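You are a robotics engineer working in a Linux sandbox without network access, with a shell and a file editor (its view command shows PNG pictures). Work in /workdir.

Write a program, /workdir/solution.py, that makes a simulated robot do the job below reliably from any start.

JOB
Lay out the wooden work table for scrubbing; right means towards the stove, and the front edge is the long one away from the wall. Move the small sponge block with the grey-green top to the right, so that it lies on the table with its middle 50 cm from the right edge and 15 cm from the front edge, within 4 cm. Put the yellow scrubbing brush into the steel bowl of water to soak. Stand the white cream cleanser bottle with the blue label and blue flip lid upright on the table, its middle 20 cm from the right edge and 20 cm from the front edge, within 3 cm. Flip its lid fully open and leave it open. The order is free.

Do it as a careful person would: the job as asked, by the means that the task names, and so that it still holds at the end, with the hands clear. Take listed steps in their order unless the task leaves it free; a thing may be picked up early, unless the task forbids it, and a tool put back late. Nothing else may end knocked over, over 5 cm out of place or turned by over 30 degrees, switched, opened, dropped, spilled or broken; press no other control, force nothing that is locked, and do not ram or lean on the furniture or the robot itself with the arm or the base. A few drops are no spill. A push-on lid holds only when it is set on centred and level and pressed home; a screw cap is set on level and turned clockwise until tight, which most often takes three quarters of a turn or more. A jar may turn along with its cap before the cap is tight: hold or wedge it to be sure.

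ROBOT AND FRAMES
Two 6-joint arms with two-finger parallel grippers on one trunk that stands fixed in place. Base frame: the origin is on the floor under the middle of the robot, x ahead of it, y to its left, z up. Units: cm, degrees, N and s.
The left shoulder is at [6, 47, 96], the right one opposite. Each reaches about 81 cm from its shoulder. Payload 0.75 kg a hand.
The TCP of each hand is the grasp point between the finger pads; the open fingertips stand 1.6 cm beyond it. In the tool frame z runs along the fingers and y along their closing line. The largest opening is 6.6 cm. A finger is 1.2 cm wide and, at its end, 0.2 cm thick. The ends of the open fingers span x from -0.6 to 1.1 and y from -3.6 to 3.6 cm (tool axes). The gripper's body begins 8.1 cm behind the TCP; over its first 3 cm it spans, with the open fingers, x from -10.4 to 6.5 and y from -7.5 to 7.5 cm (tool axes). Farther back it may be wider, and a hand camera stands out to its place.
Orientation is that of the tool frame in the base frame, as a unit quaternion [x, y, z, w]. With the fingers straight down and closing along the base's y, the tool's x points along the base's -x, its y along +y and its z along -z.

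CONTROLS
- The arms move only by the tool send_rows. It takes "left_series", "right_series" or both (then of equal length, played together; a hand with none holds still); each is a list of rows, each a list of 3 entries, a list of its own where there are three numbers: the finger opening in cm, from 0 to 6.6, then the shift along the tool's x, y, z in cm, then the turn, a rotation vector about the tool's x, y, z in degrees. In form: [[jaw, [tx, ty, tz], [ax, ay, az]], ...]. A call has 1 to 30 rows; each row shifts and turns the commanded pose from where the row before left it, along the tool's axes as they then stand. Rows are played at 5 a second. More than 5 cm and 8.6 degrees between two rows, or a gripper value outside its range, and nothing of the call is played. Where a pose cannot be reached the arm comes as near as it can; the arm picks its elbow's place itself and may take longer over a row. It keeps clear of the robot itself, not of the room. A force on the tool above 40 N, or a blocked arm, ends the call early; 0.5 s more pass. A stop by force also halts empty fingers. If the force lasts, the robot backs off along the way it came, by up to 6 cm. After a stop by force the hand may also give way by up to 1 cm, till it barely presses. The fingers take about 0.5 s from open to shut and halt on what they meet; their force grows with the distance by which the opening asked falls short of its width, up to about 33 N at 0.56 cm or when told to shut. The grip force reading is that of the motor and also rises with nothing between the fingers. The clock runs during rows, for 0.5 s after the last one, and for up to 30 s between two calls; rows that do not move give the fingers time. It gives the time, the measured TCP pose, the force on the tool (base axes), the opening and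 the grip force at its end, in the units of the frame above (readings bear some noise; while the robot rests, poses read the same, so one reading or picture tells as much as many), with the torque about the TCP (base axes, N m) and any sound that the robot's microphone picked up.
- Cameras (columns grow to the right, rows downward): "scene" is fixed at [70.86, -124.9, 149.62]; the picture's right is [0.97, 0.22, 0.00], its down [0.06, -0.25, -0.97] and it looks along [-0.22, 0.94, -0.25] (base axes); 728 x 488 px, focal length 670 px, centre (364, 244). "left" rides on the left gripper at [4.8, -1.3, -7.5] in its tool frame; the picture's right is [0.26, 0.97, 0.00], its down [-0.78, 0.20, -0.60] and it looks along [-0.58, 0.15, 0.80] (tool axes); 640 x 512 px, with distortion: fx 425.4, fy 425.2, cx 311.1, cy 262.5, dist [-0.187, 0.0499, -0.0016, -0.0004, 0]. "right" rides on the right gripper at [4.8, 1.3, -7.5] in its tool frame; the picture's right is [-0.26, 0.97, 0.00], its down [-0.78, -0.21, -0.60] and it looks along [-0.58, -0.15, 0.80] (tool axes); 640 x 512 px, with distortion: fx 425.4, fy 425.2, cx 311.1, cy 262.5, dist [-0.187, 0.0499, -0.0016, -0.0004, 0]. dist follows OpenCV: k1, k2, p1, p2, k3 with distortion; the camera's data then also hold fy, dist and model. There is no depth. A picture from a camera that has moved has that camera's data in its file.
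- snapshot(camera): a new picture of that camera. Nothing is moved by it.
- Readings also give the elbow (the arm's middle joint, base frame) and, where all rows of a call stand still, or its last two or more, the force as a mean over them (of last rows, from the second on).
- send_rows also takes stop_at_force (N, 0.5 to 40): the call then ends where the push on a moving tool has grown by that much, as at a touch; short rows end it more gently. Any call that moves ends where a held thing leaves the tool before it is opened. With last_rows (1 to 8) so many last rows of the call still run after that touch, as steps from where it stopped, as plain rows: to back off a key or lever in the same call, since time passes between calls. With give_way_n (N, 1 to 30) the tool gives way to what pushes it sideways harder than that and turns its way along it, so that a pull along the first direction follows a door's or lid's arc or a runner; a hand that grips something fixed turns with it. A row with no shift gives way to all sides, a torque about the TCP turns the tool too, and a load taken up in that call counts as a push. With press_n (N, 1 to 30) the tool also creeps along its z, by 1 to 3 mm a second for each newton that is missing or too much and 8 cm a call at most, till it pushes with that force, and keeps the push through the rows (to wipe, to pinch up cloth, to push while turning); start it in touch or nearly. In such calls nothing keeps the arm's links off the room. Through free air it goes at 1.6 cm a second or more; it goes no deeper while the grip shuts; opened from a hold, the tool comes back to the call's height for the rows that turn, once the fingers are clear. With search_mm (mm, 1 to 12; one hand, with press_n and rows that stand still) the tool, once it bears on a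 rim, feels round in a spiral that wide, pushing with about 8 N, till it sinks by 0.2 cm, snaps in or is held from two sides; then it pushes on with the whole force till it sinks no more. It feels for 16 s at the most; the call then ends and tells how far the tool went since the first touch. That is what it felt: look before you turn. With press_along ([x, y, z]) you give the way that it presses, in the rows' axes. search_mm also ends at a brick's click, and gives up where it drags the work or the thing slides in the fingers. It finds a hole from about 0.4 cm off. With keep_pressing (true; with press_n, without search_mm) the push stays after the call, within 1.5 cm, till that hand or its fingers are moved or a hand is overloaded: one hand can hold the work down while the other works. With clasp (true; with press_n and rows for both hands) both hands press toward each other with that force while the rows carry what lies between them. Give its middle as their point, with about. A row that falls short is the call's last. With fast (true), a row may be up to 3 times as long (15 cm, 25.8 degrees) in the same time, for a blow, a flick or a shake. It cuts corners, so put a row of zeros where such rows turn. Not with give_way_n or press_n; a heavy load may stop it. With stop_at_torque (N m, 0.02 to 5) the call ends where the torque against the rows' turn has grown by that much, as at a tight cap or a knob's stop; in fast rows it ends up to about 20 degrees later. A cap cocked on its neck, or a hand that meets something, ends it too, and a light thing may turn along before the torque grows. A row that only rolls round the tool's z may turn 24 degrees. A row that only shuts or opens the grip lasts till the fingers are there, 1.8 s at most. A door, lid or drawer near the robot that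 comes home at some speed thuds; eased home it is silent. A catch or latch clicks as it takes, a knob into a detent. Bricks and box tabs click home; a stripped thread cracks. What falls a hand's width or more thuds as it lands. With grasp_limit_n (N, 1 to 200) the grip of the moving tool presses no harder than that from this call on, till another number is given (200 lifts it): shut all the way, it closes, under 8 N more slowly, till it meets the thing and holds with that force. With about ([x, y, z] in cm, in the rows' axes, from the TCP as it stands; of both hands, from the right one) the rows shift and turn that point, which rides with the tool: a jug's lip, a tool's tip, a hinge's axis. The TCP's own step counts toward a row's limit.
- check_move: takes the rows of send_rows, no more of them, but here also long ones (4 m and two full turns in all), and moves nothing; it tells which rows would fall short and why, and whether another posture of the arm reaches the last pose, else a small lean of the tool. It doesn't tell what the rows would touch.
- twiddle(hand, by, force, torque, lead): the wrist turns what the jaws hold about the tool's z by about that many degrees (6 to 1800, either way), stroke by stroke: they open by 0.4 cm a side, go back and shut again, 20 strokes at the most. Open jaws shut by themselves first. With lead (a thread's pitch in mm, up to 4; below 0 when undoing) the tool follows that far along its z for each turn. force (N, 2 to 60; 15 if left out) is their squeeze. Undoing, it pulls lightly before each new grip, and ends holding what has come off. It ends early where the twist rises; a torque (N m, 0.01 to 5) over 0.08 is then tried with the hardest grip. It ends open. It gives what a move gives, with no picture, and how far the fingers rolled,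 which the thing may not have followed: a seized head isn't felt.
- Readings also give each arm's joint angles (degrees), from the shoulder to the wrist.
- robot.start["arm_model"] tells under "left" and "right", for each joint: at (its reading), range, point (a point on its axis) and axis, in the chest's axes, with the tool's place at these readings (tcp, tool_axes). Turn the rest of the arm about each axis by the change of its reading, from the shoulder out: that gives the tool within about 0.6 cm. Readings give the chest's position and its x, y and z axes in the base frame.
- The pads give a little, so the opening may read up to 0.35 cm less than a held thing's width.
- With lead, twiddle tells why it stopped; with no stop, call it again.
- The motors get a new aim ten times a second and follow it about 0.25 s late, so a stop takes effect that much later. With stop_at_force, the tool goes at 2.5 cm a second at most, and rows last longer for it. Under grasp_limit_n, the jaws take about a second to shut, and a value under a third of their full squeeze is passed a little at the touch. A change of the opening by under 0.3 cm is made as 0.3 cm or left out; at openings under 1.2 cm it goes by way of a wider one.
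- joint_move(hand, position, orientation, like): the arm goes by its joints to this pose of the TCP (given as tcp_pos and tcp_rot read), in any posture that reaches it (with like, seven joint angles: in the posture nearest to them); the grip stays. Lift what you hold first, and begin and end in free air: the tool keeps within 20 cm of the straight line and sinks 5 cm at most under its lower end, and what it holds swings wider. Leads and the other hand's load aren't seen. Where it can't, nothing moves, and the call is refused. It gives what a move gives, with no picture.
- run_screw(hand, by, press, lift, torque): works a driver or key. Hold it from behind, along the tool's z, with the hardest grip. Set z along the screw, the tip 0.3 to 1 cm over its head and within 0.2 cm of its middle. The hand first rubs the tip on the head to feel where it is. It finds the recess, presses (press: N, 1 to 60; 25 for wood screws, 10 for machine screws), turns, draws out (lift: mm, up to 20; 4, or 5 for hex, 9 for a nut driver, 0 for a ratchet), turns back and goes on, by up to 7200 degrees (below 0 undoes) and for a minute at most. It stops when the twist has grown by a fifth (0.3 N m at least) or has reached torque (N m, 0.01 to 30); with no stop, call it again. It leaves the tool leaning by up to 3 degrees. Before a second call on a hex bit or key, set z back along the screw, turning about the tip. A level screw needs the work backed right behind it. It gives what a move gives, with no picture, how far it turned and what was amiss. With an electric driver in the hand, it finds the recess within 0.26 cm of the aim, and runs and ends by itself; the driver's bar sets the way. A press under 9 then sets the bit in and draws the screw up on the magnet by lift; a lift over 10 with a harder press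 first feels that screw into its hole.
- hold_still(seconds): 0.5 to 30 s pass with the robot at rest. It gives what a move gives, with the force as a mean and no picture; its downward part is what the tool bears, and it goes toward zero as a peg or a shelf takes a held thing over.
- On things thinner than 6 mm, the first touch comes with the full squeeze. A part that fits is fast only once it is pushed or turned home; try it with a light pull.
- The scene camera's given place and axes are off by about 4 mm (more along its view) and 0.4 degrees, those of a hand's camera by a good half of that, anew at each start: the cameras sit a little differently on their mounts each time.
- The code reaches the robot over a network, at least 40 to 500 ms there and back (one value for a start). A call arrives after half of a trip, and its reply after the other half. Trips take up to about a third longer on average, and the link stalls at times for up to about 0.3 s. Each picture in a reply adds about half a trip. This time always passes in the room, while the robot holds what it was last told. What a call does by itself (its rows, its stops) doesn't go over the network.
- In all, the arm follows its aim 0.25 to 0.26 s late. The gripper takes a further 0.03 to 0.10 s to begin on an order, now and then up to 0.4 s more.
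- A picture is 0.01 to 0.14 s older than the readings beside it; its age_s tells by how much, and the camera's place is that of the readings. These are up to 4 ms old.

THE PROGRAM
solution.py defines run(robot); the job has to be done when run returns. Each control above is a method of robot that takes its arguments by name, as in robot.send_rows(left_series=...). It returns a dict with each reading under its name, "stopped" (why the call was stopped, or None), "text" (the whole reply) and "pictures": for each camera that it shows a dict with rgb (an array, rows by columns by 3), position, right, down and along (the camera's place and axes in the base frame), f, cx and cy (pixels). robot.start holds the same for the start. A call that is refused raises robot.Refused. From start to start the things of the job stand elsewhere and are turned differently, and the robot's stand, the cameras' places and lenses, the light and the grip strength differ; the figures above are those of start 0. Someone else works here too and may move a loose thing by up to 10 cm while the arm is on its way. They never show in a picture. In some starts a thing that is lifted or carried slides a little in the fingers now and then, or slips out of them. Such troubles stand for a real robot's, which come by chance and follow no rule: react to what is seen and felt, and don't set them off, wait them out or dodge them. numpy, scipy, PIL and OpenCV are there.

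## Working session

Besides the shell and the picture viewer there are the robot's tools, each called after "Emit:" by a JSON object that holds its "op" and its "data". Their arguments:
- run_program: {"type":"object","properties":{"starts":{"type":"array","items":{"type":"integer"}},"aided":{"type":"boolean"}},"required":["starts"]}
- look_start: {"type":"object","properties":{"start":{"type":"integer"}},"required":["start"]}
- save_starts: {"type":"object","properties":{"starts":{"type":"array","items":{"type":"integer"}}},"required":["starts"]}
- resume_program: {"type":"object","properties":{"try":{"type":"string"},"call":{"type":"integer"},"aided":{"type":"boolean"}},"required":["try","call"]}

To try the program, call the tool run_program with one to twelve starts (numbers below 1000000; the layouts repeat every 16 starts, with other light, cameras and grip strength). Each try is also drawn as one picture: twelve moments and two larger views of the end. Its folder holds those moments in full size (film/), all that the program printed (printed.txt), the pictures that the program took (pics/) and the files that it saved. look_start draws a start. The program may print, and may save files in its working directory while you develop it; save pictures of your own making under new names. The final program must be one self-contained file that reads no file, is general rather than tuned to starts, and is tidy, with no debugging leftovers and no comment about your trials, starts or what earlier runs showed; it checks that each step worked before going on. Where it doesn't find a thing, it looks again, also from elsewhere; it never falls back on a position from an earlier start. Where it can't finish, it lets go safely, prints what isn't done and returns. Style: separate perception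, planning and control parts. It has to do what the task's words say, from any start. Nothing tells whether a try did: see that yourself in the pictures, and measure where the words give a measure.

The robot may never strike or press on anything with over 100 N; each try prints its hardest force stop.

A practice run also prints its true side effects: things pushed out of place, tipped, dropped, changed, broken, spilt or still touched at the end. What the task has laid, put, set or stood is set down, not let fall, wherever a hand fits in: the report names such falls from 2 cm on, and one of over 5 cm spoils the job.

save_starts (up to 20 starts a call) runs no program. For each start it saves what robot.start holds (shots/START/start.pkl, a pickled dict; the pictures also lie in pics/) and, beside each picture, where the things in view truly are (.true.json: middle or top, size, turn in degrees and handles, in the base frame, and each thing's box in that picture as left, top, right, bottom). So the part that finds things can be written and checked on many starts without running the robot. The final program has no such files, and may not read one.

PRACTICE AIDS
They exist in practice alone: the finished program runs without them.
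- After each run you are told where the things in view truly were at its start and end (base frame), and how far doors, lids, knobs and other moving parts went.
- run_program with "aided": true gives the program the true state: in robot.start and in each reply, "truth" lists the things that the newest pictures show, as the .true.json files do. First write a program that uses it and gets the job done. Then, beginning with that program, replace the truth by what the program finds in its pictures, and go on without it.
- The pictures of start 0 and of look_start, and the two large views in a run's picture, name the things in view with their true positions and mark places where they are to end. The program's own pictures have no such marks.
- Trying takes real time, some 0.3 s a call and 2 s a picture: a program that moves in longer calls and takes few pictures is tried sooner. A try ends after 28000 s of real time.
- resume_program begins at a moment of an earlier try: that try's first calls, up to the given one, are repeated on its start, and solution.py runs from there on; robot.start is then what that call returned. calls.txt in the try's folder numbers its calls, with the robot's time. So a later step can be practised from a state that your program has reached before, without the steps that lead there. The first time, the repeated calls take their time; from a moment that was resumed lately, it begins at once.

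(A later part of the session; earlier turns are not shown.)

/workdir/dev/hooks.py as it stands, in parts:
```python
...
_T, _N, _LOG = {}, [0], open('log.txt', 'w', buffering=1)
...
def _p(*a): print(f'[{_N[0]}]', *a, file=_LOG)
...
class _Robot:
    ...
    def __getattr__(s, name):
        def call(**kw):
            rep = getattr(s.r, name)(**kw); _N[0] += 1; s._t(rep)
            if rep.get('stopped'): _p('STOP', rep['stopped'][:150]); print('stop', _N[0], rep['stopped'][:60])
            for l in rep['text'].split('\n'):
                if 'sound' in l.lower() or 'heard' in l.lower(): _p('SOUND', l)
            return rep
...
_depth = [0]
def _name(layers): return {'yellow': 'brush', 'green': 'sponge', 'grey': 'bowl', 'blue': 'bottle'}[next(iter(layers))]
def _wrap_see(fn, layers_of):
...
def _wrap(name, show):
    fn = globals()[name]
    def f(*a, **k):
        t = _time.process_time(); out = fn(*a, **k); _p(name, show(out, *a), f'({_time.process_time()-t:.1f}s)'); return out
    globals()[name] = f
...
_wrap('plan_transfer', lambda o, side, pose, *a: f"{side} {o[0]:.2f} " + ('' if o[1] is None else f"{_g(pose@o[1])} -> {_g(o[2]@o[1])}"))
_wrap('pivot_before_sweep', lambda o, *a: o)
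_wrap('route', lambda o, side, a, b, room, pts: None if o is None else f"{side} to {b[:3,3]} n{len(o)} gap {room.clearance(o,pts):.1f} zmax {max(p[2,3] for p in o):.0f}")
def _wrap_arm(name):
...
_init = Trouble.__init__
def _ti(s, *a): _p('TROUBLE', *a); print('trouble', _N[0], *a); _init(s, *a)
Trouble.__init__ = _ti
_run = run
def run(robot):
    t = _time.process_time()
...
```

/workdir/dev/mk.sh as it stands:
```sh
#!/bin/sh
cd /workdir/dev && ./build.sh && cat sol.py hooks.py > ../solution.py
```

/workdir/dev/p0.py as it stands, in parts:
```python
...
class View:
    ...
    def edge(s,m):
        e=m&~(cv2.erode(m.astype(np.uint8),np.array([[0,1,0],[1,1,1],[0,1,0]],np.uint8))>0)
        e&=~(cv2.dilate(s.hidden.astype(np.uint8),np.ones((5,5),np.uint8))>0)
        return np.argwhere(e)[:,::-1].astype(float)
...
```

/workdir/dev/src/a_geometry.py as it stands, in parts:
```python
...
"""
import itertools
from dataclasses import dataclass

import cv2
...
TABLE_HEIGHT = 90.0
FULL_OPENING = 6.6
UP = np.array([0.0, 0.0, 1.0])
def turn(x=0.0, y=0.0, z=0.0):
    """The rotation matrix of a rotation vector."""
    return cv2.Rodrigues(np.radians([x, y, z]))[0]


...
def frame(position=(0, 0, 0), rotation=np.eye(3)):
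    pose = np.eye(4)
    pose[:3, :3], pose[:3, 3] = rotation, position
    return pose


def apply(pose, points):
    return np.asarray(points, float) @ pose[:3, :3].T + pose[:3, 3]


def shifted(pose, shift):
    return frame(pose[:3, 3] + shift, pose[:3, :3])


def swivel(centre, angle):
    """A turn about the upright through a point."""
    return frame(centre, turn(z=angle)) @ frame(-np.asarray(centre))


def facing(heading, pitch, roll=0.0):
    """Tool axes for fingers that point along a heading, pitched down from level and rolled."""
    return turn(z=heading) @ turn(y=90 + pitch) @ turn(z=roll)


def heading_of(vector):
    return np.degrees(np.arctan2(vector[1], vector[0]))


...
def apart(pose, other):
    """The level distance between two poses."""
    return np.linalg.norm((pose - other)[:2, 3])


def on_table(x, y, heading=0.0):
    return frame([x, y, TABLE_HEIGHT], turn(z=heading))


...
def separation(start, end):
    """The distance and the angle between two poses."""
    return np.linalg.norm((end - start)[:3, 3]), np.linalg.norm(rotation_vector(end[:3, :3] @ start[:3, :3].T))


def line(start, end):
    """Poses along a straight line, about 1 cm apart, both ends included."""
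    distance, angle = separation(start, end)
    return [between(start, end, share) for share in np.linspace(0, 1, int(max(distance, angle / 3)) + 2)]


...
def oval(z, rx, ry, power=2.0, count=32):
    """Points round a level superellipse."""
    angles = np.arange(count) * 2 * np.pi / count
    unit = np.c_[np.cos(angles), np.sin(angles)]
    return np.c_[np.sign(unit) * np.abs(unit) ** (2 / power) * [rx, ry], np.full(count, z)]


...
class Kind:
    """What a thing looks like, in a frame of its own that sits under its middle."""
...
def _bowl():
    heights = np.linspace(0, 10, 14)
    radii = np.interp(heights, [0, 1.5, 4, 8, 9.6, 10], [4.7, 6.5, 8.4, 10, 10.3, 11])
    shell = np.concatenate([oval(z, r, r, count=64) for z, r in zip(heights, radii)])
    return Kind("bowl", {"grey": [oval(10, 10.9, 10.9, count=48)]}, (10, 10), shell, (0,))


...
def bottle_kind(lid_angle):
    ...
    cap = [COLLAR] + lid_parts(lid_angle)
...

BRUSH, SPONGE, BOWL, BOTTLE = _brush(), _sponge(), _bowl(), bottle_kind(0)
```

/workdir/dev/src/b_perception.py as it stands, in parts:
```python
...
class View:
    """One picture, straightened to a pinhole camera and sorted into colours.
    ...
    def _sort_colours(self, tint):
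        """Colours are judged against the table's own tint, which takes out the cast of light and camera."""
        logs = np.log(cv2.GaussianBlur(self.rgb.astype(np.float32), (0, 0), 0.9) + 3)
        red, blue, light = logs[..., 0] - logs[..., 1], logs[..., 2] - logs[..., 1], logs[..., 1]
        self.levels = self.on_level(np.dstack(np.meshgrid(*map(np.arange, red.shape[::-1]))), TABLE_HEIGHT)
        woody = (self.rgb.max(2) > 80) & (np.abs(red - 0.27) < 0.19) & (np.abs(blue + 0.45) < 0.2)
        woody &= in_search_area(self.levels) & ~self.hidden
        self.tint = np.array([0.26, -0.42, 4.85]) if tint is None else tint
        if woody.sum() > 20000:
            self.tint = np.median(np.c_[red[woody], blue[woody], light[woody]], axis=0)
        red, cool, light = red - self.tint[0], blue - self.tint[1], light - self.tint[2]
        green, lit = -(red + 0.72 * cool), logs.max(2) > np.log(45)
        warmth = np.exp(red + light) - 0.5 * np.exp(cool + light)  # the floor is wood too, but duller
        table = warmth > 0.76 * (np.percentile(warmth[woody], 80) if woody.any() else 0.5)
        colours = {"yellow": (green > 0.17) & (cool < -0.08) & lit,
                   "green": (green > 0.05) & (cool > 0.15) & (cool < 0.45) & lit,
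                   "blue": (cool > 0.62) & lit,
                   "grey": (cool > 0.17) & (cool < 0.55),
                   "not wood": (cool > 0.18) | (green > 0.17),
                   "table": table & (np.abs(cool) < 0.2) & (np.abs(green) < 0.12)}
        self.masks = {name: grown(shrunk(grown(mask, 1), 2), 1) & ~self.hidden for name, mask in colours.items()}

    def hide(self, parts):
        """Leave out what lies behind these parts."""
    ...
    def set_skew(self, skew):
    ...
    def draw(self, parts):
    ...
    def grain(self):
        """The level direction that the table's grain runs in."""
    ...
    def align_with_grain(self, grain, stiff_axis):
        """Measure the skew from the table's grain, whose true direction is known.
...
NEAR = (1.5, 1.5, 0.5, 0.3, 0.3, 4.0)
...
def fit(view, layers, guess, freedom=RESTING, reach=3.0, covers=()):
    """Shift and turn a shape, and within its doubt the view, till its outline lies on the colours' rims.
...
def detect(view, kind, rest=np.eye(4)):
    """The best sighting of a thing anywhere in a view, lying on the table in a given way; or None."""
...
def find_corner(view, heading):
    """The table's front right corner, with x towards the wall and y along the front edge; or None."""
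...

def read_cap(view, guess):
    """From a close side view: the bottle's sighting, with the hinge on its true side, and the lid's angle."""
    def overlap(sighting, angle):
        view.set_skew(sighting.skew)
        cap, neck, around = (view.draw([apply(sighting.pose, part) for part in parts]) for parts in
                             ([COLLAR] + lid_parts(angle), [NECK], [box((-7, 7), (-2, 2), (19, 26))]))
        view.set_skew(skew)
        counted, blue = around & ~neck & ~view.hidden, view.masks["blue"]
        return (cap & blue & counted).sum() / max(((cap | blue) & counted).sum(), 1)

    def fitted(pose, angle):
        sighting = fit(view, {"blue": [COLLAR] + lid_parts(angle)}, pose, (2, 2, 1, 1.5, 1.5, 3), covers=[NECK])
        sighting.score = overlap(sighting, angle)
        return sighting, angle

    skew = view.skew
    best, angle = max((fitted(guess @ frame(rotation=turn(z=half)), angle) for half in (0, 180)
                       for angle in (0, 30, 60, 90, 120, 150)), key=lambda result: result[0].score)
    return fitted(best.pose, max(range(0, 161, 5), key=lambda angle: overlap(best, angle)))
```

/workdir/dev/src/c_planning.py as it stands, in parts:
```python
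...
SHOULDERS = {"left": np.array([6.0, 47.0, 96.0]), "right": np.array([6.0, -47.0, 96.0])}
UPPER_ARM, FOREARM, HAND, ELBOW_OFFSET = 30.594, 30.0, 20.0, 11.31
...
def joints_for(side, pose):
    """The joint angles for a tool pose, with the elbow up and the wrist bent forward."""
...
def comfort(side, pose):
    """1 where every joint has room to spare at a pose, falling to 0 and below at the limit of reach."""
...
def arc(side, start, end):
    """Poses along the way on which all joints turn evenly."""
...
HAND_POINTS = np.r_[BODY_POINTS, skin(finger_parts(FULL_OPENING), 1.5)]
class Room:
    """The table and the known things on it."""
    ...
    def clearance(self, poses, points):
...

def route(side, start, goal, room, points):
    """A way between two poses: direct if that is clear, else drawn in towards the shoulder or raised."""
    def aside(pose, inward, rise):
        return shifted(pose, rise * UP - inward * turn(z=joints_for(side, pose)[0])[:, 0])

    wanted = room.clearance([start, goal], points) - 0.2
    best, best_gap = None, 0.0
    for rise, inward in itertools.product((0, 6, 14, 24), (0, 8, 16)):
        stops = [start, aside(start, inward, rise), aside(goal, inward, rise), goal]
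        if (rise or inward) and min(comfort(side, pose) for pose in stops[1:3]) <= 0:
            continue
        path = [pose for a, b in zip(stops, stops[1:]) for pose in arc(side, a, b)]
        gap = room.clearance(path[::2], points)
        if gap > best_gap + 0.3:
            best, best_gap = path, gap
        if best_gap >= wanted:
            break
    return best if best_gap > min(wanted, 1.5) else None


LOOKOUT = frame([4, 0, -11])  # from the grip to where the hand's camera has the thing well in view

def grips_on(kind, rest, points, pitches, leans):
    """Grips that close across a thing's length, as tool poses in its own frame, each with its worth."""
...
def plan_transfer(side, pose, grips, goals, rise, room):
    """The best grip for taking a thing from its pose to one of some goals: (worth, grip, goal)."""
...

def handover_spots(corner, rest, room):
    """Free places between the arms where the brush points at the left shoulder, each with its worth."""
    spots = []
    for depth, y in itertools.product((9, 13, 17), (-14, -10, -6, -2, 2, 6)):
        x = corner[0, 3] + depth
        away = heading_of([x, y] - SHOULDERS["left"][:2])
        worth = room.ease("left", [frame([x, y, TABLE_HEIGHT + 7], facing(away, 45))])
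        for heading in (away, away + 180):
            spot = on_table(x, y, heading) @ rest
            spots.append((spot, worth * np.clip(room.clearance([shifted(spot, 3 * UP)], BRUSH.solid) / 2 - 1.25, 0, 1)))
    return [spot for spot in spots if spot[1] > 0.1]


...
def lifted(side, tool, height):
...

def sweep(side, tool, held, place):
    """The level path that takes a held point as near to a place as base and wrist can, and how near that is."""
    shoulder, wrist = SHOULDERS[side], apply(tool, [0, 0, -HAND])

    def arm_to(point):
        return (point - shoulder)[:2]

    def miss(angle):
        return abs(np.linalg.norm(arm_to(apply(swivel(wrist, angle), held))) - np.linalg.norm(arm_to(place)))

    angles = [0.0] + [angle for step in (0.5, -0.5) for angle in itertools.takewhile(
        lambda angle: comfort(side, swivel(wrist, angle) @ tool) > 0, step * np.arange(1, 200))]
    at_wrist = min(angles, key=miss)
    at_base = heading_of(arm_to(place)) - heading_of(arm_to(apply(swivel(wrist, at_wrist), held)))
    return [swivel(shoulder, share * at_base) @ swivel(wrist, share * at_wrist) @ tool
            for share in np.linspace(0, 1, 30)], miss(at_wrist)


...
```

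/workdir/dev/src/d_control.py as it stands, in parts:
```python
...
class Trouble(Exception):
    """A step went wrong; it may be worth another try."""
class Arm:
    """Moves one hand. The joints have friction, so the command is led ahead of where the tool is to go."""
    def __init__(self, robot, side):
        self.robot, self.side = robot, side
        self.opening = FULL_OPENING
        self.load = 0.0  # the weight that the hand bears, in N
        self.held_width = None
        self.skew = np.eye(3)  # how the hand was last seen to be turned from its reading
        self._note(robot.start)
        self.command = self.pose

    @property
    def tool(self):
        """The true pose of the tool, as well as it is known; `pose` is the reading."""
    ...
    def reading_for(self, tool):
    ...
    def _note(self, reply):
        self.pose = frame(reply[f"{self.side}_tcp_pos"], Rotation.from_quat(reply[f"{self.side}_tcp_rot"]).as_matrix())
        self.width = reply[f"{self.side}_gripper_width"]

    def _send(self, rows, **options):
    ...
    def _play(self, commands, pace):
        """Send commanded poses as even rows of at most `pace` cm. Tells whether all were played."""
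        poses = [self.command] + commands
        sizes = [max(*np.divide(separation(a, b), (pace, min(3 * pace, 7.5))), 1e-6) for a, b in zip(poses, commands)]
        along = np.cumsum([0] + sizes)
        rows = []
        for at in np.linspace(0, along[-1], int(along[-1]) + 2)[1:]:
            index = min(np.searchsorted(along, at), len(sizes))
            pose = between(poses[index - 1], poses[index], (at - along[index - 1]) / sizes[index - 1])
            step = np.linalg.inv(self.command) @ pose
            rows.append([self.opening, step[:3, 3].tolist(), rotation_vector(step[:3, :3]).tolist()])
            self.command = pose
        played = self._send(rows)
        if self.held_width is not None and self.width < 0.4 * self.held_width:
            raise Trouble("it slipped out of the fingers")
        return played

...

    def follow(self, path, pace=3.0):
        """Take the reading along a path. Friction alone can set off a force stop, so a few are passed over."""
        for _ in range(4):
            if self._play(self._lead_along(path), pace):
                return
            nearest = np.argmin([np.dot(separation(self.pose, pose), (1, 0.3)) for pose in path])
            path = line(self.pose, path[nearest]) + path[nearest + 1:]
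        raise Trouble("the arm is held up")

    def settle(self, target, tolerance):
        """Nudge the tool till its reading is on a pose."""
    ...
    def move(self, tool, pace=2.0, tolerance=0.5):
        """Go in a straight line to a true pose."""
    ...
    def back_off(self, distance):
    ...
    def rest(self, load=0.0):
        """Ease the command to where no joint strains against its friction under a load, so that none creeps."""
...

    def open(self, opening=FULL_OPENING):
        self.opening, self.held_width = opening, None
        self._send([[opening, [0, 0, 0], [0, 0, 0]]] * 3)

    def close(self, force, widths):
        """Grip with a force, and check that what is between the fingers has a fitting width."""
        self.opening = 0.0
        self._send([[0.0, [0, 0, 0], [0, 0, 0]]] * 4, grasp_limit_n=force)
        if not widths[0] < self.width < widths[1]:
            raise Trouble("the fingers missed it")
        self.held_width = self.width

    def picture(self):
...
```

```bash
cd /workdir/dev && mkdir -p old && cp -r src old/src_011 && python - <<'E'
import re
def sub(path, a, b):
    s=open(path).read(); assert s.count(a)==1, (path, a, s.count(a)); open(path,'w').write(s.replace(a,b))
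sub('src/a_geometry.py','import itertools\n','import itertools\nfrom contextlib import suppress\n')
sub('src/a_geometry.py','Kind("bowl", {"grey":','Kind("bowl", {"grey or yellow":')
P='src/b_perception.py'
sub(P,'''        colours = {"yellow": (green > 0.17) & (cool < -0.08) & lit,
''','''        yellow = (green > 0.17) & (cool < -0.08) & lit
        colours = {"yellow": yellow,
''')
sub(P,'''"grey": (cool > 0.17) & (cool < 0.55),''','''"grey or yellow": (cool > 0.17) & (cool < 0.55) | (green > 0.17),''')
sub(P,'''def read_cap(''','''def brush_in(view, bowl):
    """Whether the brush shows inside the bowl's rim, and nowhere just outside of it."""
    inside, around = (view.draw([apply(bowl, oval(10, radius, radius))]) for radius in (11.5, 16))
    within, beyond = ((view.masks["yellow"] & area).sum() / inside.sum() for area in (inside, around & ~inside))
    return within > 0.05 and beyond < 0.3 * within


def read_cap(''')
P='src/c_planning.py'
s=open(P).read()
a=s.index('def route('); b=s.index('LOOKOUT =')
s=s[:a]+'''def route(side, start, goal, room, points, straight=False):
    """A way between two poses: direct if that is clear, else drawn in towards the shoulder or raised."""
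    def aside(pose, inward, rise):
        return shifted(pose, rise * UP - inward * turn(z=joints_for(side, pose)[0])[:, 0])

    def ways():
        if straight and min(comfort(side, pose) for pose in line(start, goal)) > 0:
            yield line(start, goal)
        for rise, inward in itertools.product((0, 6, 14, 24), (0, 8, 16)):
            stops = [start, aside(start, inward, rise), aside(goal, inward, rise), goal]
            if not (rise or inward) or min(comfort(side, pose) for pose in stops[1:3]) > 0:
                yield [pose for a, b in zip(stops, stops[1:]) for pose in arc(side, a, b)]

    wanted = room.clearance([start, goal], points) - 0.4
    best, best_gap = None, -np.inf
    for path in ways():
        gap = room.clearance(path[::2], points)
        if gap > best_gap + 0.3:
            best, best_gap = path, gap
        if best_gap >= wanted:
            break
    return best if best_gap >= min(wanted, 1.5) else None


'''+s[b:]
a=s.index('def handover_spots')
s=s[:a]+'''def sidling(side, tool, room):
    """The way into a grip with little play. One finger comes down wide of the thing and nudges it, which
    leaves all the play to the other finger as the hand rights itself."""
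    def way(sign):
        tip = frame([0, sign * FULL_OPENING / 2, 1.6])
        return [tool @ frame([0, sign * aside, -above]) @ tip @ frame(rotation=turn(x=sign * lean)) @ np.linalg.inv(tip)
                for aside, above, lean in ((1.0, 3.0, 25), (1.0, 0.2, 25), (-1.2, 0.2, 25), (-2.0, 0.0, 0))]

    return max(way(1), way(-1), key=lambda poses: room.ease(side, poses))


'''+s[a:]
a=s.index('def sweep(')
s=s[:a]+'''def sweep(side, tool, place):
    """The level path that takes the tool as near to a place as base and wrist can, and how near that is."""
    shoulder, wrist = SHOULDERS[side], apply(tool, [0, 0, -HAND])

    def arm_to(point):
        return (point - shoulder)[:2]

    def reach(angle):
        return arm_to(apply(swivel(wrist, angle), tool[:3, 3]))

    def miss(angle):
        return abs(np.linalg.norm(reach(angle)) - np.linalg.norm(arm_to(place)))

    angles = [0.0] + [angle for step in (1, -1) for angle in itertools.takewhile(
        lambda angle: comfort(side, swivel(wrist, angle) @ tool) > 0, step * np.arange(1, 70))]
    at_wrist = min(angles, key=miss)
    at_base = heading_of(arm_to(place)) - heading_of(reach(at_wrist))
    return [swivel(shoulder, share * at_base) @ swivel(wrist, share * at_wrist) @ tool
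            for share in np.linspace(0, 1, 30)], miss(at_wrist)


def pivot_before_sweep(side, tool, place):
    """How far to turn the tool on the spot so that a sweep gets it to a place."""
    angles = [0] + [angle for step in (4, -4) for angle in itertools.takewhile(
        lambda angle: comfort(side, swivel(tool[:3, 3], angle) @ tool) > 0.3, step * np.arange(1, 12))]
    return min(angles, key=lambda angle: sweep(side, swivel(tool[:3, 3], angle) @ tool, place)[1] + abs(angle) / 15)


'''
open(P,'w').write(s)
P='src/d_control.py'
sub(P,'''        self.command = self.pose

    @property''','''        self.command = self.pose
        self.astray = True  # the commanded pose is known only roughly

    @property''')
sub(P,'''        self.width = reply[f"{self.side}_gripper_width"]
''','''        self.width, self.joints = reply[f"{self.side}_gripper_width"], reply[f"{self.side}_joint angles"]
''')
sub(P,'''                self.command = self.pose
                return False''','''                self.command, self.astray = self.pose, True
                return False''')
sub(P,'''            raise Trouble("it slipped''','''            self.held_width = None
            raise Trouble("it slipped''')
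sub(P,'''    def follow(''','''    def realign(self):
        """In free air: make the robot's commanded pose and the one kept here the same again."""
        if self.astray and self.held_width is None:
            with suppress(self.robot.Refused):
                self._note(self.robot.joint_move(
                    hand=self.side, position=self.command[:3, 3].tolist(), like=list(self.joints),
                    orientation=Rotation.from_matrix(self.command[:3, :3]).as_quat().tolist()))
                self.astray = False

    def follow(''')
sub(P,'''        self.held_width = None
        self.skew''','''        self.held_width = None  # None while the hand is empty
        self.grip_height = None  # where it took hold
        self.skew''')
sub(P,'''        self.held_width = self.width
''','''        self.held_width, self.grip_height = self.width, self.pose[2, 3]
''')
sub(P,'''        self.opening, self.held_width = opening, None
        self._send([[opening, [0, 0, 0], [0, 0, 0]]] * 3)''','''        self.opening, self.held_width, self.load = FULL_OPENING, None, 0.0
        self._send([[self.opening, [0, 0, 0], [0, 0, 0]]] * 3)''')
sub(P,'def open(self, opening=FULL_OPENING):','def open(self):')
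E
cat > src/e_job.py <<'E'
# ======================================================================================
# The job
# ======================================================================================

# Goals in the frame of the table's front right corner: from the front edge, from the right edge.
SPONGE_GOAL, BOTTLE_GOAL = frame([15, 50, 0]), frame([20, 20, 0])
OVERVIEW = frame([9, -8, 37], facing(47, 33, -160))  # in that frame: shows the corner and the bottle's goal at once
GRAIN_HEADING = 87.9  # of the table top's grain, in that frame
FLIP_SPOT = np.array([44.0, -3.0, TABLE_HEIGHT])  # where both hands reach the bottle with ease
BOTTLE_WEIGHT = 6.0
SURE, LIKELY = 0.75, 0.5  # scores for a sighting on its own, and for one that bears out an earlier one
ATTEMPTS = 5

HOME = {"left": frame([30, 47, 116], facing(0, 90)), "right": frame([30, -47, 116], facing(0, 90))}
VIEWPOINTS = {"left": [frame([44, 30, 130], facing(-25, 35, -165)), frame([36, 46, 126], facing(0, 50, -165)),
                       frame([30, 18, 130], facing(-55, 38, -165))],
              "right": [frame([38, -22, 130], facing(38, 35, 165)), frame([28, -20, 128], facing(60, 42, 165)),
                        frame([34, -45, 127], facing(47, 33, -160))]}


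@dataclass(eq=False)
class Thing:
    kind: Kind
    side: str  # the hand that looks for it first
    pose: np.ndarray = None  # where it was last seen or put; None while it is in a hand
    sure: bool = False  # whether it can be taken to be there still
    done: bool = False  # whether a look has shown it as the job wants it

    @property
    def place(self):
        return self.pose[:3, 3]


class Job:
    def __init__(self, robot):
        self.left, self.right = Arm(robot, "left"), Arm(robot, "right")
        self.arms = {"left": self.left, "right": self.right}
        self.brush, self.bottle = Thing(BRUSH, "right"), Thing(BOTTLE, "right")
        self.bowl, self.sponge = Thing(BOWL, "left"), Thing(SPONGE, "left")
        self.things = (self.brush, self.bottle, self.bowl, self.sponge)
        self.troubles = (Trouble, robot.Refused)
        self.grain = View(robot.start["pictures"]["scene"]).grain()
        self.heading = heading_of(self.grain) - GRAIN_HEADING
        self.tints = {}
        self.corner = None
        self.lid_open = False
        self.bottle_miss = None  # from its goal to where it stands, if that has just been measured

    # ---- looking ---------------------------------------------------------------------

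    def look(self, arm, close=False):
        """A view from a hand. Close to a thing, the hand's skew is taken over from the view before."""
        view = View(arm.picture(), self.tints.get(arm.side), arm.pose, arm.width)
        if close:
            view.set_skew(arm.skew)
            view.doubt = 1.0
        else:
            view.align_with_grain(self.grain, turn(z=joints_for(arm.side, arm.pose)[0])[:, 1])
            arm.skew, self.tints[arm.side] = view.skew, view.tint
        return view

    def search(self, needed, others=()):
        """Look from one viewpoint after another for things that aren't known. Gives the last view."""
        view = None
        for own_hand, index, arm in itertools.product((True, False), range(3), self.arms.values()):
            wanted = [thing for thing in dict.fromkeys((needed, *others))
                      if not thing.sure and not thing.done and (thing.side == arm.side) == own_hand]
            if wanted and arm.held_width is None:
                self.travel(arm, VIEWPOINTS[arm.side][index])
                view = self.look(arm)
                for thing in wanted:
                    sighting = detect(view, thing.kind)
                    if sighting and sighting.score > SURE:
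                        thing.pose, thing.sure = sighting.pose, True
        if not needed.sure:
            raise Trouble(f"the {needed.kind.name} is not in sight")
        return view

    def confirm(self, arm, thing, view, reach=3.0):
        """Measure a thing anew, near where it is thought to be."""
        sighting = fit(view, thing.kind.layers, thing.pose, NEAR, reach)
        if sighting.score < LIKELY or apart(sighting.pose, thing.pose) > 3.5:
            raise Trouble(f"the {thing.kind.name} is not where it was")
        thing.pose, arm.skew = sighting.pose, sighting.skew

    def table_corner(self):
        """The table's front right corner, found from afar and then measured from close by."""
        arm = self.right
        for x, y in ((38, -26), (44, -36), (36, -16)):
            if self.corner is None:
                self.travel(arm, frame([x, y, 119], facing(-95, 90)))
                rough = find_corner(self.look(arm), self.heading)
                if rough is not None:
                    self.travel(arm, rough @ frame([6, 6, 15], facing(-95, 90)))
                    fine = find_corner(self.look(arm, close=True), self.heading)
                    self.corner = fine if fine is not None and apart(fine, rough) < 3 else None
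        if self.corner is None:
            raise Trouble("the table's corner is not in sight")
        return self.corner

    # ---- moving ----------------------------------------------------------------------

    def room(self, without=None):
        return Room([apply(thing.pose, thing.kind.solid) for thing in self.things
                     if thing.pose is not None and thing is not without])

    def travel(self, arm, goal, cargo=np.zeros((0, 3))):
        """Swing a hand, with the points of what it carries, to a pose."""
        arm.realign()
        path = route(arm.side, arm.pose, goal, self.room(), np.r_[HAND_POINTS, cargo], straight=len(cargo) > 0)
        if path is None:
            raise Trouble("there is no clear way")
        arm.follow(path, 2.0 if len(cargo) else 4.0)
        arm.settle(goal, 1.2)

    def park(self, arm):
        if separation(arm.pose, HOME[arm.side])[0] > 3:
            self.travel(arm, HOME[arm.side])

    def close_in(self, arm, thing, grip, lookout, gap):
        """Bring the open fingers to a gap short of their grip, measuring the thing anew at each stage."""
        self.park(self.right if arm is self.left else self.left)
        self.travel(arm, thing.pose @ grip @ lookout)
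        self.confirm(arm, thing, self.look(arm))
        arm.move(thing.pose @ grip @ frame([0, 0, -gap]), 2.0, 0.5)
        self.confirm(arm, thing, self.look(arm, close=True), 1.5)
        arm.move(thing.pose @ grip @ frame([0, 0, -gap]), 1.0, 0.4)

    def lift(self, arm, thing, force, widths):
        thing.pose, thing.sure = None, False
        arm.close(force, widths)
        arm.move(shifted(arm.tool, 2.8 * UP), 1.0, 0.6)

    def carry(self, arm, thing, grip, tool):
        self.travel(arm, arm.reading_for(tool), apply(np.linalg.inv(grip), thing.kind.solid))

    def set_down(self, arm, thing, grip, goal, rise=2.8):
        """Come down on a goal from above, till the arm bears on it a little, and let go."""
        self.carry(arm, thing, grip, shifted(goal @ grip, rise * UP))
        arm.move(shifted(goal @ grip, 2.0 * UP), 1.2, 0.7)
        arm.move(shifted(goal @ grip, -0.4 * UP), 0.7, 1.5)
        arm.open()
        thing.pose, thing.sure = goal, True
        arm.back_off(7)

    def recover(self):
        """Let go of all on the table and draw the hands back. Nothing is taken to be where it was."""
        for thing in self.things:
            thing.sure = False
        for arm in self.arms.values():
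            with suppress(*self.troubles):
                if arm.held_width is not None:
                    arm.follow(line(arm.pose, shifted(arm.pose, (arm.grip_height - 0.4 - arm.pose[2, 3]) * UP)), 0.6)
            with suppress(*self.troubles):
                if arm.opening < FULL_OPENING:
                    arm.open()
                if arm.pose[2, 3] < TABLE_HEIGHT + 24:
                    arm.back_off(9)

    # ---- the brush -------------------------------------------------------------------

    def brush_soaks(self):
        self.bowl.sure = False
        return brush_in(self.search(self.bowl), self.bowl.pose)

    def soak_brush(self):
        arm, brush, rise = self.left, self.brush, 10.7
        self.brush.sure = self.brush.sure and self.brush.pose is not None
        self.search(brush, self.things)
        self.table_corner()
        grips = grips_on(BRUSH, np.eye(4), [(-1, 0, 7), (-3.6, 0, 6.9), (1.6, 0, 7)], (90, 75, 60, 50, 42), (0, -12, 12, -24, 24))
        goals = [(frame(self.bowl.place + 2.6 * UP, turn(z=heading)), 1.0) for heading in range(0, 360, 12)]
        worth, grip, goal = plan_transfer("left", brush.pose, grips, goals, rise, self.room(brush))
        if worth < 0.3:
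            self.hand_brush_over(grips)
            worth, grip, goal = plan_transfer("left", brush.pose, grips, goals, rise, self.room(brush))
        if grip is None:
            raise Trouble("the left hand can't take the brush to the bowl")
        origin = self.take_brush(arm, grip)
        try:
            back = -9 * turn(z=heading_of((goal @ grip)[:, 2]))[:, 0]
            self.carry(arm, brush, grip, shifted(goal @ grip, back + (rise + 2) * UP))
            view = self.look(arm, close=True)
            view.hide([apply(arm.tool @ np.linalg.inv(grip), part) for part in BRUSH.layers["yellow"]])
            self.confirm(arm, self.bowl, view)
        except Trouble:
            if arm.held_width is not None:
                self.set_down(arm, brush, grip, origin)
            raise
        self.set_down(arm, brush, grip, frame(self.bowl.place + 2.6 * UP, goal[:3, :3]), rise)
        brush.sure = False

    def take_brush(self, arm, grip):
        self.close_in(arm, self.brush, grip, LOOKOUT, 4.5)
        origin = self.brush.pose
        arm.move(origin @ grip, 1.0, 0.5)
        self.lift(arm, self.brush, 25, (1.5, 4.2))
        return origin

    def hand_brush_over(self, grips):
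        room = self.room(self.brush)
        spots = handover_spots(self.table_corner(), np.eye(4), room)
        worth, grip, goal = plan_transfer("right", self.brush.pose, grips, spots, 2.8, room)
        if grip is not None:
            self.take_brush(self.right, grip)
            self.set_down(self.right, self.brush, grip, goal)

    # ---- the bottle ------------------------------------------------------------------

    def bottle_stands(self):
        """Its distance from the table's edges is measured within one picture, where the arm's errors cancel."""
        self.bottle_miss = None
        self.search(self.bottle)
        if not self.lid_open or apart(self.bottle.pose, self.table_corner() @ BOTTLE_GOAL) > 7:
            return False
        self.travel(self.right, self.corner @ OVERVIEW)
        view = self.look(self.right)
        self.confirm(self.right, self.bottle, view)
        view.set_skew(self.right.skew)
        corner = find_corner(view, self.heading)
        if corner is None or apart(corner, self.corner) > 3:
            corner = self.corner
        self.bottle_miss = self.bottle.place - (corner @ BOTTLE_GOAL)[:3, 3]
        return np.linalg.norm(self.bottle_miss[:2]) < 1.7

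    def stand_bottle(self):
        arm, bottle, lookout = self.right, self.bottle, frame([0, 0, -13])
        self.search(bottle, self.things)
        goal, room = (self.table_corner() @ BOTTLE_GOAL)[:3, 3], self.room(bottle)
        grips = [frame([0, 0, 12.5], facing(heading + off, 10, 180)) for heading in (90, -90) for off in (0, -5, 5, -10, 10)]
        ease, grip = max(((room.ease("right", [bottle.pose @ grip, bottle.pose @ grip @ lookout]), grip) for grip in grips),
                         key=lambda option: option[0])
        if ease == 0:
            raise Trouble("the right hand can't get at the bottle")
        self.close_in(arm, bottle, grip, lookout, 6.5)
        arm.move(bottle.pose @ grip, 1.0, 0.4)
        arm.close(33, (4.0, 5.2))
        arm.rest()
        if self.bottle_miss is not None:
            goal = arm.pose[:3, 3] - self.bottle_miss
        if not self.lid_open:
            self.carry_bottle(FLIP_SPOT, 3.0)
            self.flip_lid()
        self.carry_bottle(goal, 0.8)
        arm.open()
        arm.back_off(9)

    def carry_bottle(self, place, tolerance):
        """Take the held bottle, just clear of the table, to a place, and stand it there."""
        arm, bottle = self.right, self.bottle
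        for _ in range(2):
            if apart(arm.pose, frame(place)) < tolerance:
                return
            before = heading_of(arm.pose[:, 2])
            pivot = pivot_before_sweep("right", arm.pose, place)
            if pivot:
                arm.follow([swivel(arm.pose[:3, 3], angle) @ arm.pose for angle in np.linspace(0, pivot, 12)], 1.0)
            up = lifted("right", arm.pose, arm.grip_height + 2.8 - arm.pose[2, 3])
            arm.rest(BOTTLE_WEIGHT)
            arm.follow(line(arm.pose, up), 0.7)
            arm.settle(up, 0.6)
            path, _ = sweep("right", arm.pose, place)
            arm.follow(path, 1.2)
            arm.settle(path[-1], 0.5)
            arm.follow(line(arm.pose, lifted("right", arm.pose, arm.grip_height - 0.4 - arm.pose[2, 3])), 0.5)
            arm.rest()
            bottle.pose = on_table(*arm.pose[:2, 3], heading_of(bottle.pose[:, 0]) + heading_of(arm.pose[:, 2]) - before)

    def flip_lid(self):
        """With the bottle held, one finger of the left hand rises under the tab and wipes the lid over."""
        arm, bottle = self.left, self.bottle
        axis = heading_of(self.right.tool[:3, 2]) - 180
        axes = facing(np.clip(-85, axis - 18, axis + 18), 12)

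        def at(across, height, back=0.0):
            """A pose by the bottle's neck, shifted from the tab towards the hinge."""
            way = axes[:, 1] * np.sign(axes[:, 1] @ bottle.pose[:3, 0])
            return frame(apply(bottle.pose, [0, 0, 20]) + across * way + (height - 20) * UP - back * axes[:, 2], axes)

        self.travel(arm, at(0, 19.2, 9))
        arm.skew = np.eye(3)
        for _ in range(4):
            if self.lid_angle() >= 140:
                self.lid_open = True
                break
            arm.move(at(0, 19.2, 4.5), 1.5, 0.4)
            self.lid_angle()
            arm.move(at(0, 19.3), 1.0, 0.3)
            stroke = [at(*point) for point in ((0, 19.3), (2.1, 19.3), (2.4, 21.6), (3.6, 23.0), (7.6, 23.0), (7.6, 21.8))]
            arm.follow([arm.reading_for(pose) for a, b in zip(stroke, stroke[1:]) for pose in line(a, b)], 0.5)
            arm.move(at(7.0, 26.5), 1.0, 1.0)
            arm.move(at(4.0, 26.5, 9), 2.0, 2.0)
            arm.realign()
            arm.move(at(0, 19.2, 9), 2.0, 1.0)
        self.park(arm)
        if not self.lid_open:
            raise Trouble("the lid doesn't come open")

    def lid_angle(self):
        view = self.look(self.left, close=True)
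        view.doubt = 2.5
        sighting, angle = read_cap(view, self.bottle.pose)
        if sighting.score < 0.7:
            raise Trouble("the cap is not in sight")
        self.bottle.kind, self.bottle.pose, self.left.skew = bottle_kind(angle), sighting.pose, sighting.skew
        return angle

    # ---- the sponge ------------------------------------------------------------------

    def sponge_lies(self):
        self.search(self.sponge)
        goal = self.table_corner() @ SPONGE_GOAL
        if apart(self.sponge.pose, goal) > 6:
            return False
        self.travel(self.left, frame(goal[:3, 3] + [-9, 9, 16], facing(-45, 70, 180)))
        self.confirm(self.left, self.sponge, self.look(self.left))
        return apart(self.sponge.pose, goal) < 2.2

    def move_sponge(self):
        arm, sponge = self.left, self.sponge
        self.search(sponge, self.things)
        room, place = self.room(sponge), (self.table_corner() @ SPONGE_GOAL)[:2, 3]
        grips = grips_on(SPONGE, np.eye(4), [(0, 0, 2.2)], (90, 75, 62), (0,))
        goals = [(on_table(*place, heading_of(sponge.pose[:, 0]) + angle), 1 - abs(angle) / 900) for angle in range(-180, 180, 15)]
        _, grip, goal = plan_transfer("left", sponge.pose, grips, goals, 2.8, room)
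        if grip is None:
            raise Trouble("the left hand can't take the sponge")
        self.close_in(arm, sponge, grip, LOOKOUT, 4.0)
        for pose in sidling("left", sponge.pose @ grip, room):
            arm.move(pose, 0.8, 0.5)
        self.lift(arm, sponge, 6, (3.0, 6.2))
        self.set_down(arm, sponge, grip, goal)

    # ---- all of it -------------------------------------------------------------------

    def achieve(self, thing, is_done, act):
        """Act, and act again after any trouble, till a look shows that a step is done."""
        thing.done = False
        for attempts_left in range(ATTEMPTS, -1, -1):
            try:
                thing.done = is_done()
                if thing.done or not attempts_left:
                    return
                act()
            except self.troubles as trouble:
                print(f"{thing.kind.name}: {trouble}")
                self.recover()

    def work(self):
        """Do the steps, then go over them once more. Gives what is left undone."""
        steps = {"the brush is not in the bowl": (self.brush, self.brush_soaks, self.soak_brush),
                 "the bottle does not stand open in its place": (self.bottle, self.bottle_stands, self.stand_bottle),
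                 "the sponge is not in its place": (self.sponge, self.sponge_lies, self.move_sponge)}
        for step in 2 * list(steps.values()):
            self.achieve(*step)
        for arm in self.arms.values():
            with suppress(*self.troubles):
                self.park(arm)
        return [words for words, (thing, _, _) in steps.items() if not thing.done]


def run(robot):
    undone = Job(robot).work()
    print("Not done: " + "; ".join(undone) if undone else "The table is laid out.")


E
python - <<'E'
s=open('/workdir/dev/hooks.py').read()
s=s.replace("'grey': 'bowl'","'grey or yellow': 'bowl'")
s=s.replace("lambda o, side, a, b, room, pts:","lambda o, side, a, b, room, pts:")
s=s.replace("_wrap('pivot_before_sweep'","_wrap('brush_in', lambda o, *a: o)\n_wrap('pivot_before_sweep'")
s=s.replace("print('trouble', _N[0], *a); ","")
s=s.replace("print('stop', _N[0], rep['stopped'][:60])","print('stop', _N[0], rep['stopped'][15:75])")
s=s.replace("_run = run\n","""def _wrap_job(name):
    fn = getattr(Job, name)
    def f(s, *a, **k):
        _p('==', name)
        out = fn(s, *a, **k)
        if out is not None: _p('==', name, out, s.bottle_miss if name == 'bottle_stands' else '')
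        return out
    setattr(Job, name, f)
for _n in ('brush_soaks', 'soak_brush', 'hand_brush_over', 'bottle_stands', 'stand_bottle', 'carry_bottle', 'flip_lid', 'sponge_lies', 'move_sponge', 'recover'): _wrap_job(_n)
_run = run
""")
open('/workdir/dev/hooks.py','w').write(s)
E
./mk.sh; cd /tmp && python -c "
import runpy; runpy.run_path('/workdir/solution.py')"
```

```text
(no output)
```

Emit:
{"op": "run_program", "data": {"starts": [0,3], "aided": true}}

```text
start 0: the program ran to its end; ended at 1613 s after 744 calls; force stops 27, the hardest at 40 N; side effects: none; picture: runs/015_start0/film.png
truly, at the start (base frame, cm): white scrub sponge middle [41.0, 48.5, 91.4]; work table top [61.0, 23.5, 90.0], turned -90.0 degrees; scrubbing brush middle [33.3, -7.9, 94.2], turned -24.0 degrees; steel mixing bowl middle [68.0, 26.4, 95.0], turned 91.0 degrees; cream cleanser middle [53.6, -1.7, 100.3], turned -90.0 degrees; cream cleanser flip lid middle [53.6, -1.7, 111.0], turned to -0.0 degrees (shut 0.0, open 150.0)
truly, at the end (base frame, cm): white scrub sponge middle [39.0, 11.4, 91.4]; work table top [61.0, 23.5, 90.0], turned -90.0 degrees; scrubbing brush middle [68.0, 26.1, 97.6], turned -26.0 degrees; steel mixing bowl middle [68.0, 26.3, 95.0], turned 90.0 degrees; cream cleanser middle [43.9, -19.2, 100.3], turned -50.0 degrees; cream cleanser flip lid middle [46.9, -16.6, 111.4], turned to 150.0 degrees (shut 0.0, open 150.0); spice jar middle [80.2, 23.8, 164.0], turned -104.0 degrees; spice jar middle [80.1, 17.5, 164.0], turned -86.0 degrees; lid middle [80.2, 23.8, 168.4], turned -104.0 degrees; mug middle [82.0, 37.7, 163.7], turned -95.0 degrees; lid middle [80.1, 17.5, 168.4], turned -86.0 degrees; spice jar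 middle [80.0, 8.0, 164.0], turned -103.0 degrees
truly, parts that move: cream cleanser flip lid turns from 0 (shut) to 150 (open) degrees: -0 at the start, -0 to 150 on the way, 150 at the end; cooktop spray trigger turns from 0 (shut) to 24 (open) degrees: -0 at the start, -0 to -0 on the way, -0 at the end; right table drawer slides from 0 (shut) to 360 (open) mm: 0 at the start, 0 to 0 on the way, 0 at the end; kitchen cleaner spray bottle trigger turns from 0 (shut) to 20 (open) degrees: -0 at the start, -0 to -0 on the way, -0 at the end; power boost button slides from 0 (shut) to 3 (open) mm: -0 at the start, -0 to -0 on the way, -0 at the end; left table drawer slides from 0 (shut) to 360 (open) mm: 0 at the start, 0 to 0 on the way, 0 at the end
s limit at 40 
stop 173 26 (left hand): the force on the tool passed its limit at 40
stop 190 24 (left hand): the force on the tool passed its limit at 40
stop 205 26 (left hand): the force on the tool passed its limit at 40
bottle: the lid doesn't come open
bottle: the fingers missed it
bottle: the bottle is not in sight
bottle: the bottle is not in sight
bottle: the bottle is not where it was
stop 428 15 (right hand): the force on the tool passed its limit at 4
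sponge: the sponge is not where it was
sponge: the sponge is not where it was
sponge: the sponge is not where it was
sponge: the sponge is not where it was
stop 527 6 (left hand): the force on the tool passed its limit at 40 
stop 528 1 (left hand): the force on the tool passed its limit at 40 
stop 529 2 (left hand): the force on the tool passed its limit at 40 
stop 530 5 (left hand): the force on the tool passed its limit at 40 
sponge: the arm is held up
stop 532 5 (left hand): the force on the tool passed its limit at 40 
stop 533 3 (left hand): the force on the tool passed its limit at 40 
stop 534 4 (left hand): the force on the tool passed its limit at 40 
stop 535 1 (left hand): the force on the tool passed its limit at 40 
brush: the arm is held up
bottle: the cap is not in sight
sponge: the sponge is not where it was
sponge: the sponge is not where it was
sponge: the sponge is not where it was
sponge: the sponge is not where it was
stop 725 3 (left hand): the force on the tool passed its limit at 40 
stop 726 4 (left hand): the force on the tool passed its limit at 40 
stop 730 3 (left hand): the force on the tool passed its limit at 40 
stop 731 3 (left hand): the force on the tool passed its limit at 40 
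stop 732 2 (left hand): the force on the tool passed its limit at 40 
stop 733 2 (left hand): the force on the tool passed its limit at 40 
sponge: the arm is held up
stop 735 4 (left hand): the force on the tool passed its limit at 40 
stop 736 2 (left hand): the force on the tool passed its limit at 40 
stop 737 2 (left hand): the force on the tool passed its limit at 40 
stop 738 3 (left hand): the force on the tool passed its limit at 40 
sponge: the arm is held up
stop 740 3 (left hand): the force on the tool passed its limit at 40 
stop 741 3 (left hand): the force on the tool passed its limit at 40 
stop 742 3 (left hand): the force on the tool passed its limit at 40 
stop 743 2 (left hand): the force on the tool passed its limit at 40 
Not done: the sponge is not in its place

start 3: the program ran to its end; ended at 592 s after 354 calls; force stops 10, the hardest at 40 N; side effects: none; picture: runs/015_start3/film.png
truly, at the start (base frame, cm): white scrub sponge middle [46.0, 43.5, 91.4]; work table top [66.0, 18.5, 90.0], turned -90.0 degrees; scrubbing brush middle [49.1, -20.4, 94.2], turned -113.0 degrees; steel mixing bowl middle [69.8, 19.8, 95.0], turned 66.0 degrees; cream cleanser middle [51.4, -5.6, 100.3], turned -90.0 degrees; cream cleanser flip lid middle [51.4, -5.6, 111.0], turned to -0.0 degrees (shut 0.0, open 150.0)
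truly, at the end (base frame, cm): white scrub sponge middle [43.0, 7.2, 91.4]; work table top [66.0, 18.5, 90.0], turned -90.0 degrees; scrubbing brush middle [71.3, 19.5, 97.6], turned -18.0 degrees; steel mixing bowl middle [71.4, 19.4, 95.0], turned 67.0 degrees; cream cleanser middle [48.7, -23.2, 100.3], turned -56.0 degrees; cream cleanser flip lid middle [52.0, -21.0, 111.4], turned to 150.0 degrees (shut 0.0, open 150.0); scouring pad middle [72.0, 48.5, 90.5]
truly, parts that move: cream cleanser flip lid turns from 0 (shut) to 150 (open) degrees: -0 at the start, -0 to 150 on the way, 150 at the end; kitchen cleaner spray bottle trigger turns from 0 (shut) to 20 (open) degrees: -0 at the start, -0 to -0 on the way, -0 at the end; cooktop spray trigger turns from 0 (shut) to 24 (open) degrees: -0 at the start, -0 to -0 on the way, -0 at the end
brush: the brush is not where it was
sponge: the sponge is not where it was
sponge: the sponge is not where it was
sponge: the sponge is not where it was
sponge: the sponge is not where it was
sponge: the sponge is not where it was
sponge: the sponge is not where it was
stop 321 2 (left hand): the force on the tool passed its limit at 40 
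stop 324 and): the force on the tool passed its limit at 40 N (the re
stop 327 15 (left hand): the force on the tool passed its limit at 40
stop 330 2 (left hand): the force on the tool passed its limit at 40 
stop 331 2 (left hand): the force on the tool passed its limit at 40 
stop 334 and): the force on the tool passed its limit at 40 N (the re
stop 337 3 (left hand): the force on the tool passed its limit at 40 
stop 342 4 (left hand): the force on the tool passed its limit at 40 
stop 346 4 (left hand): the force on the tool passed its limit at 40 
stop 347 2 (left hand): the force on the tool passed its limit at 40 
The table is laid out.
```

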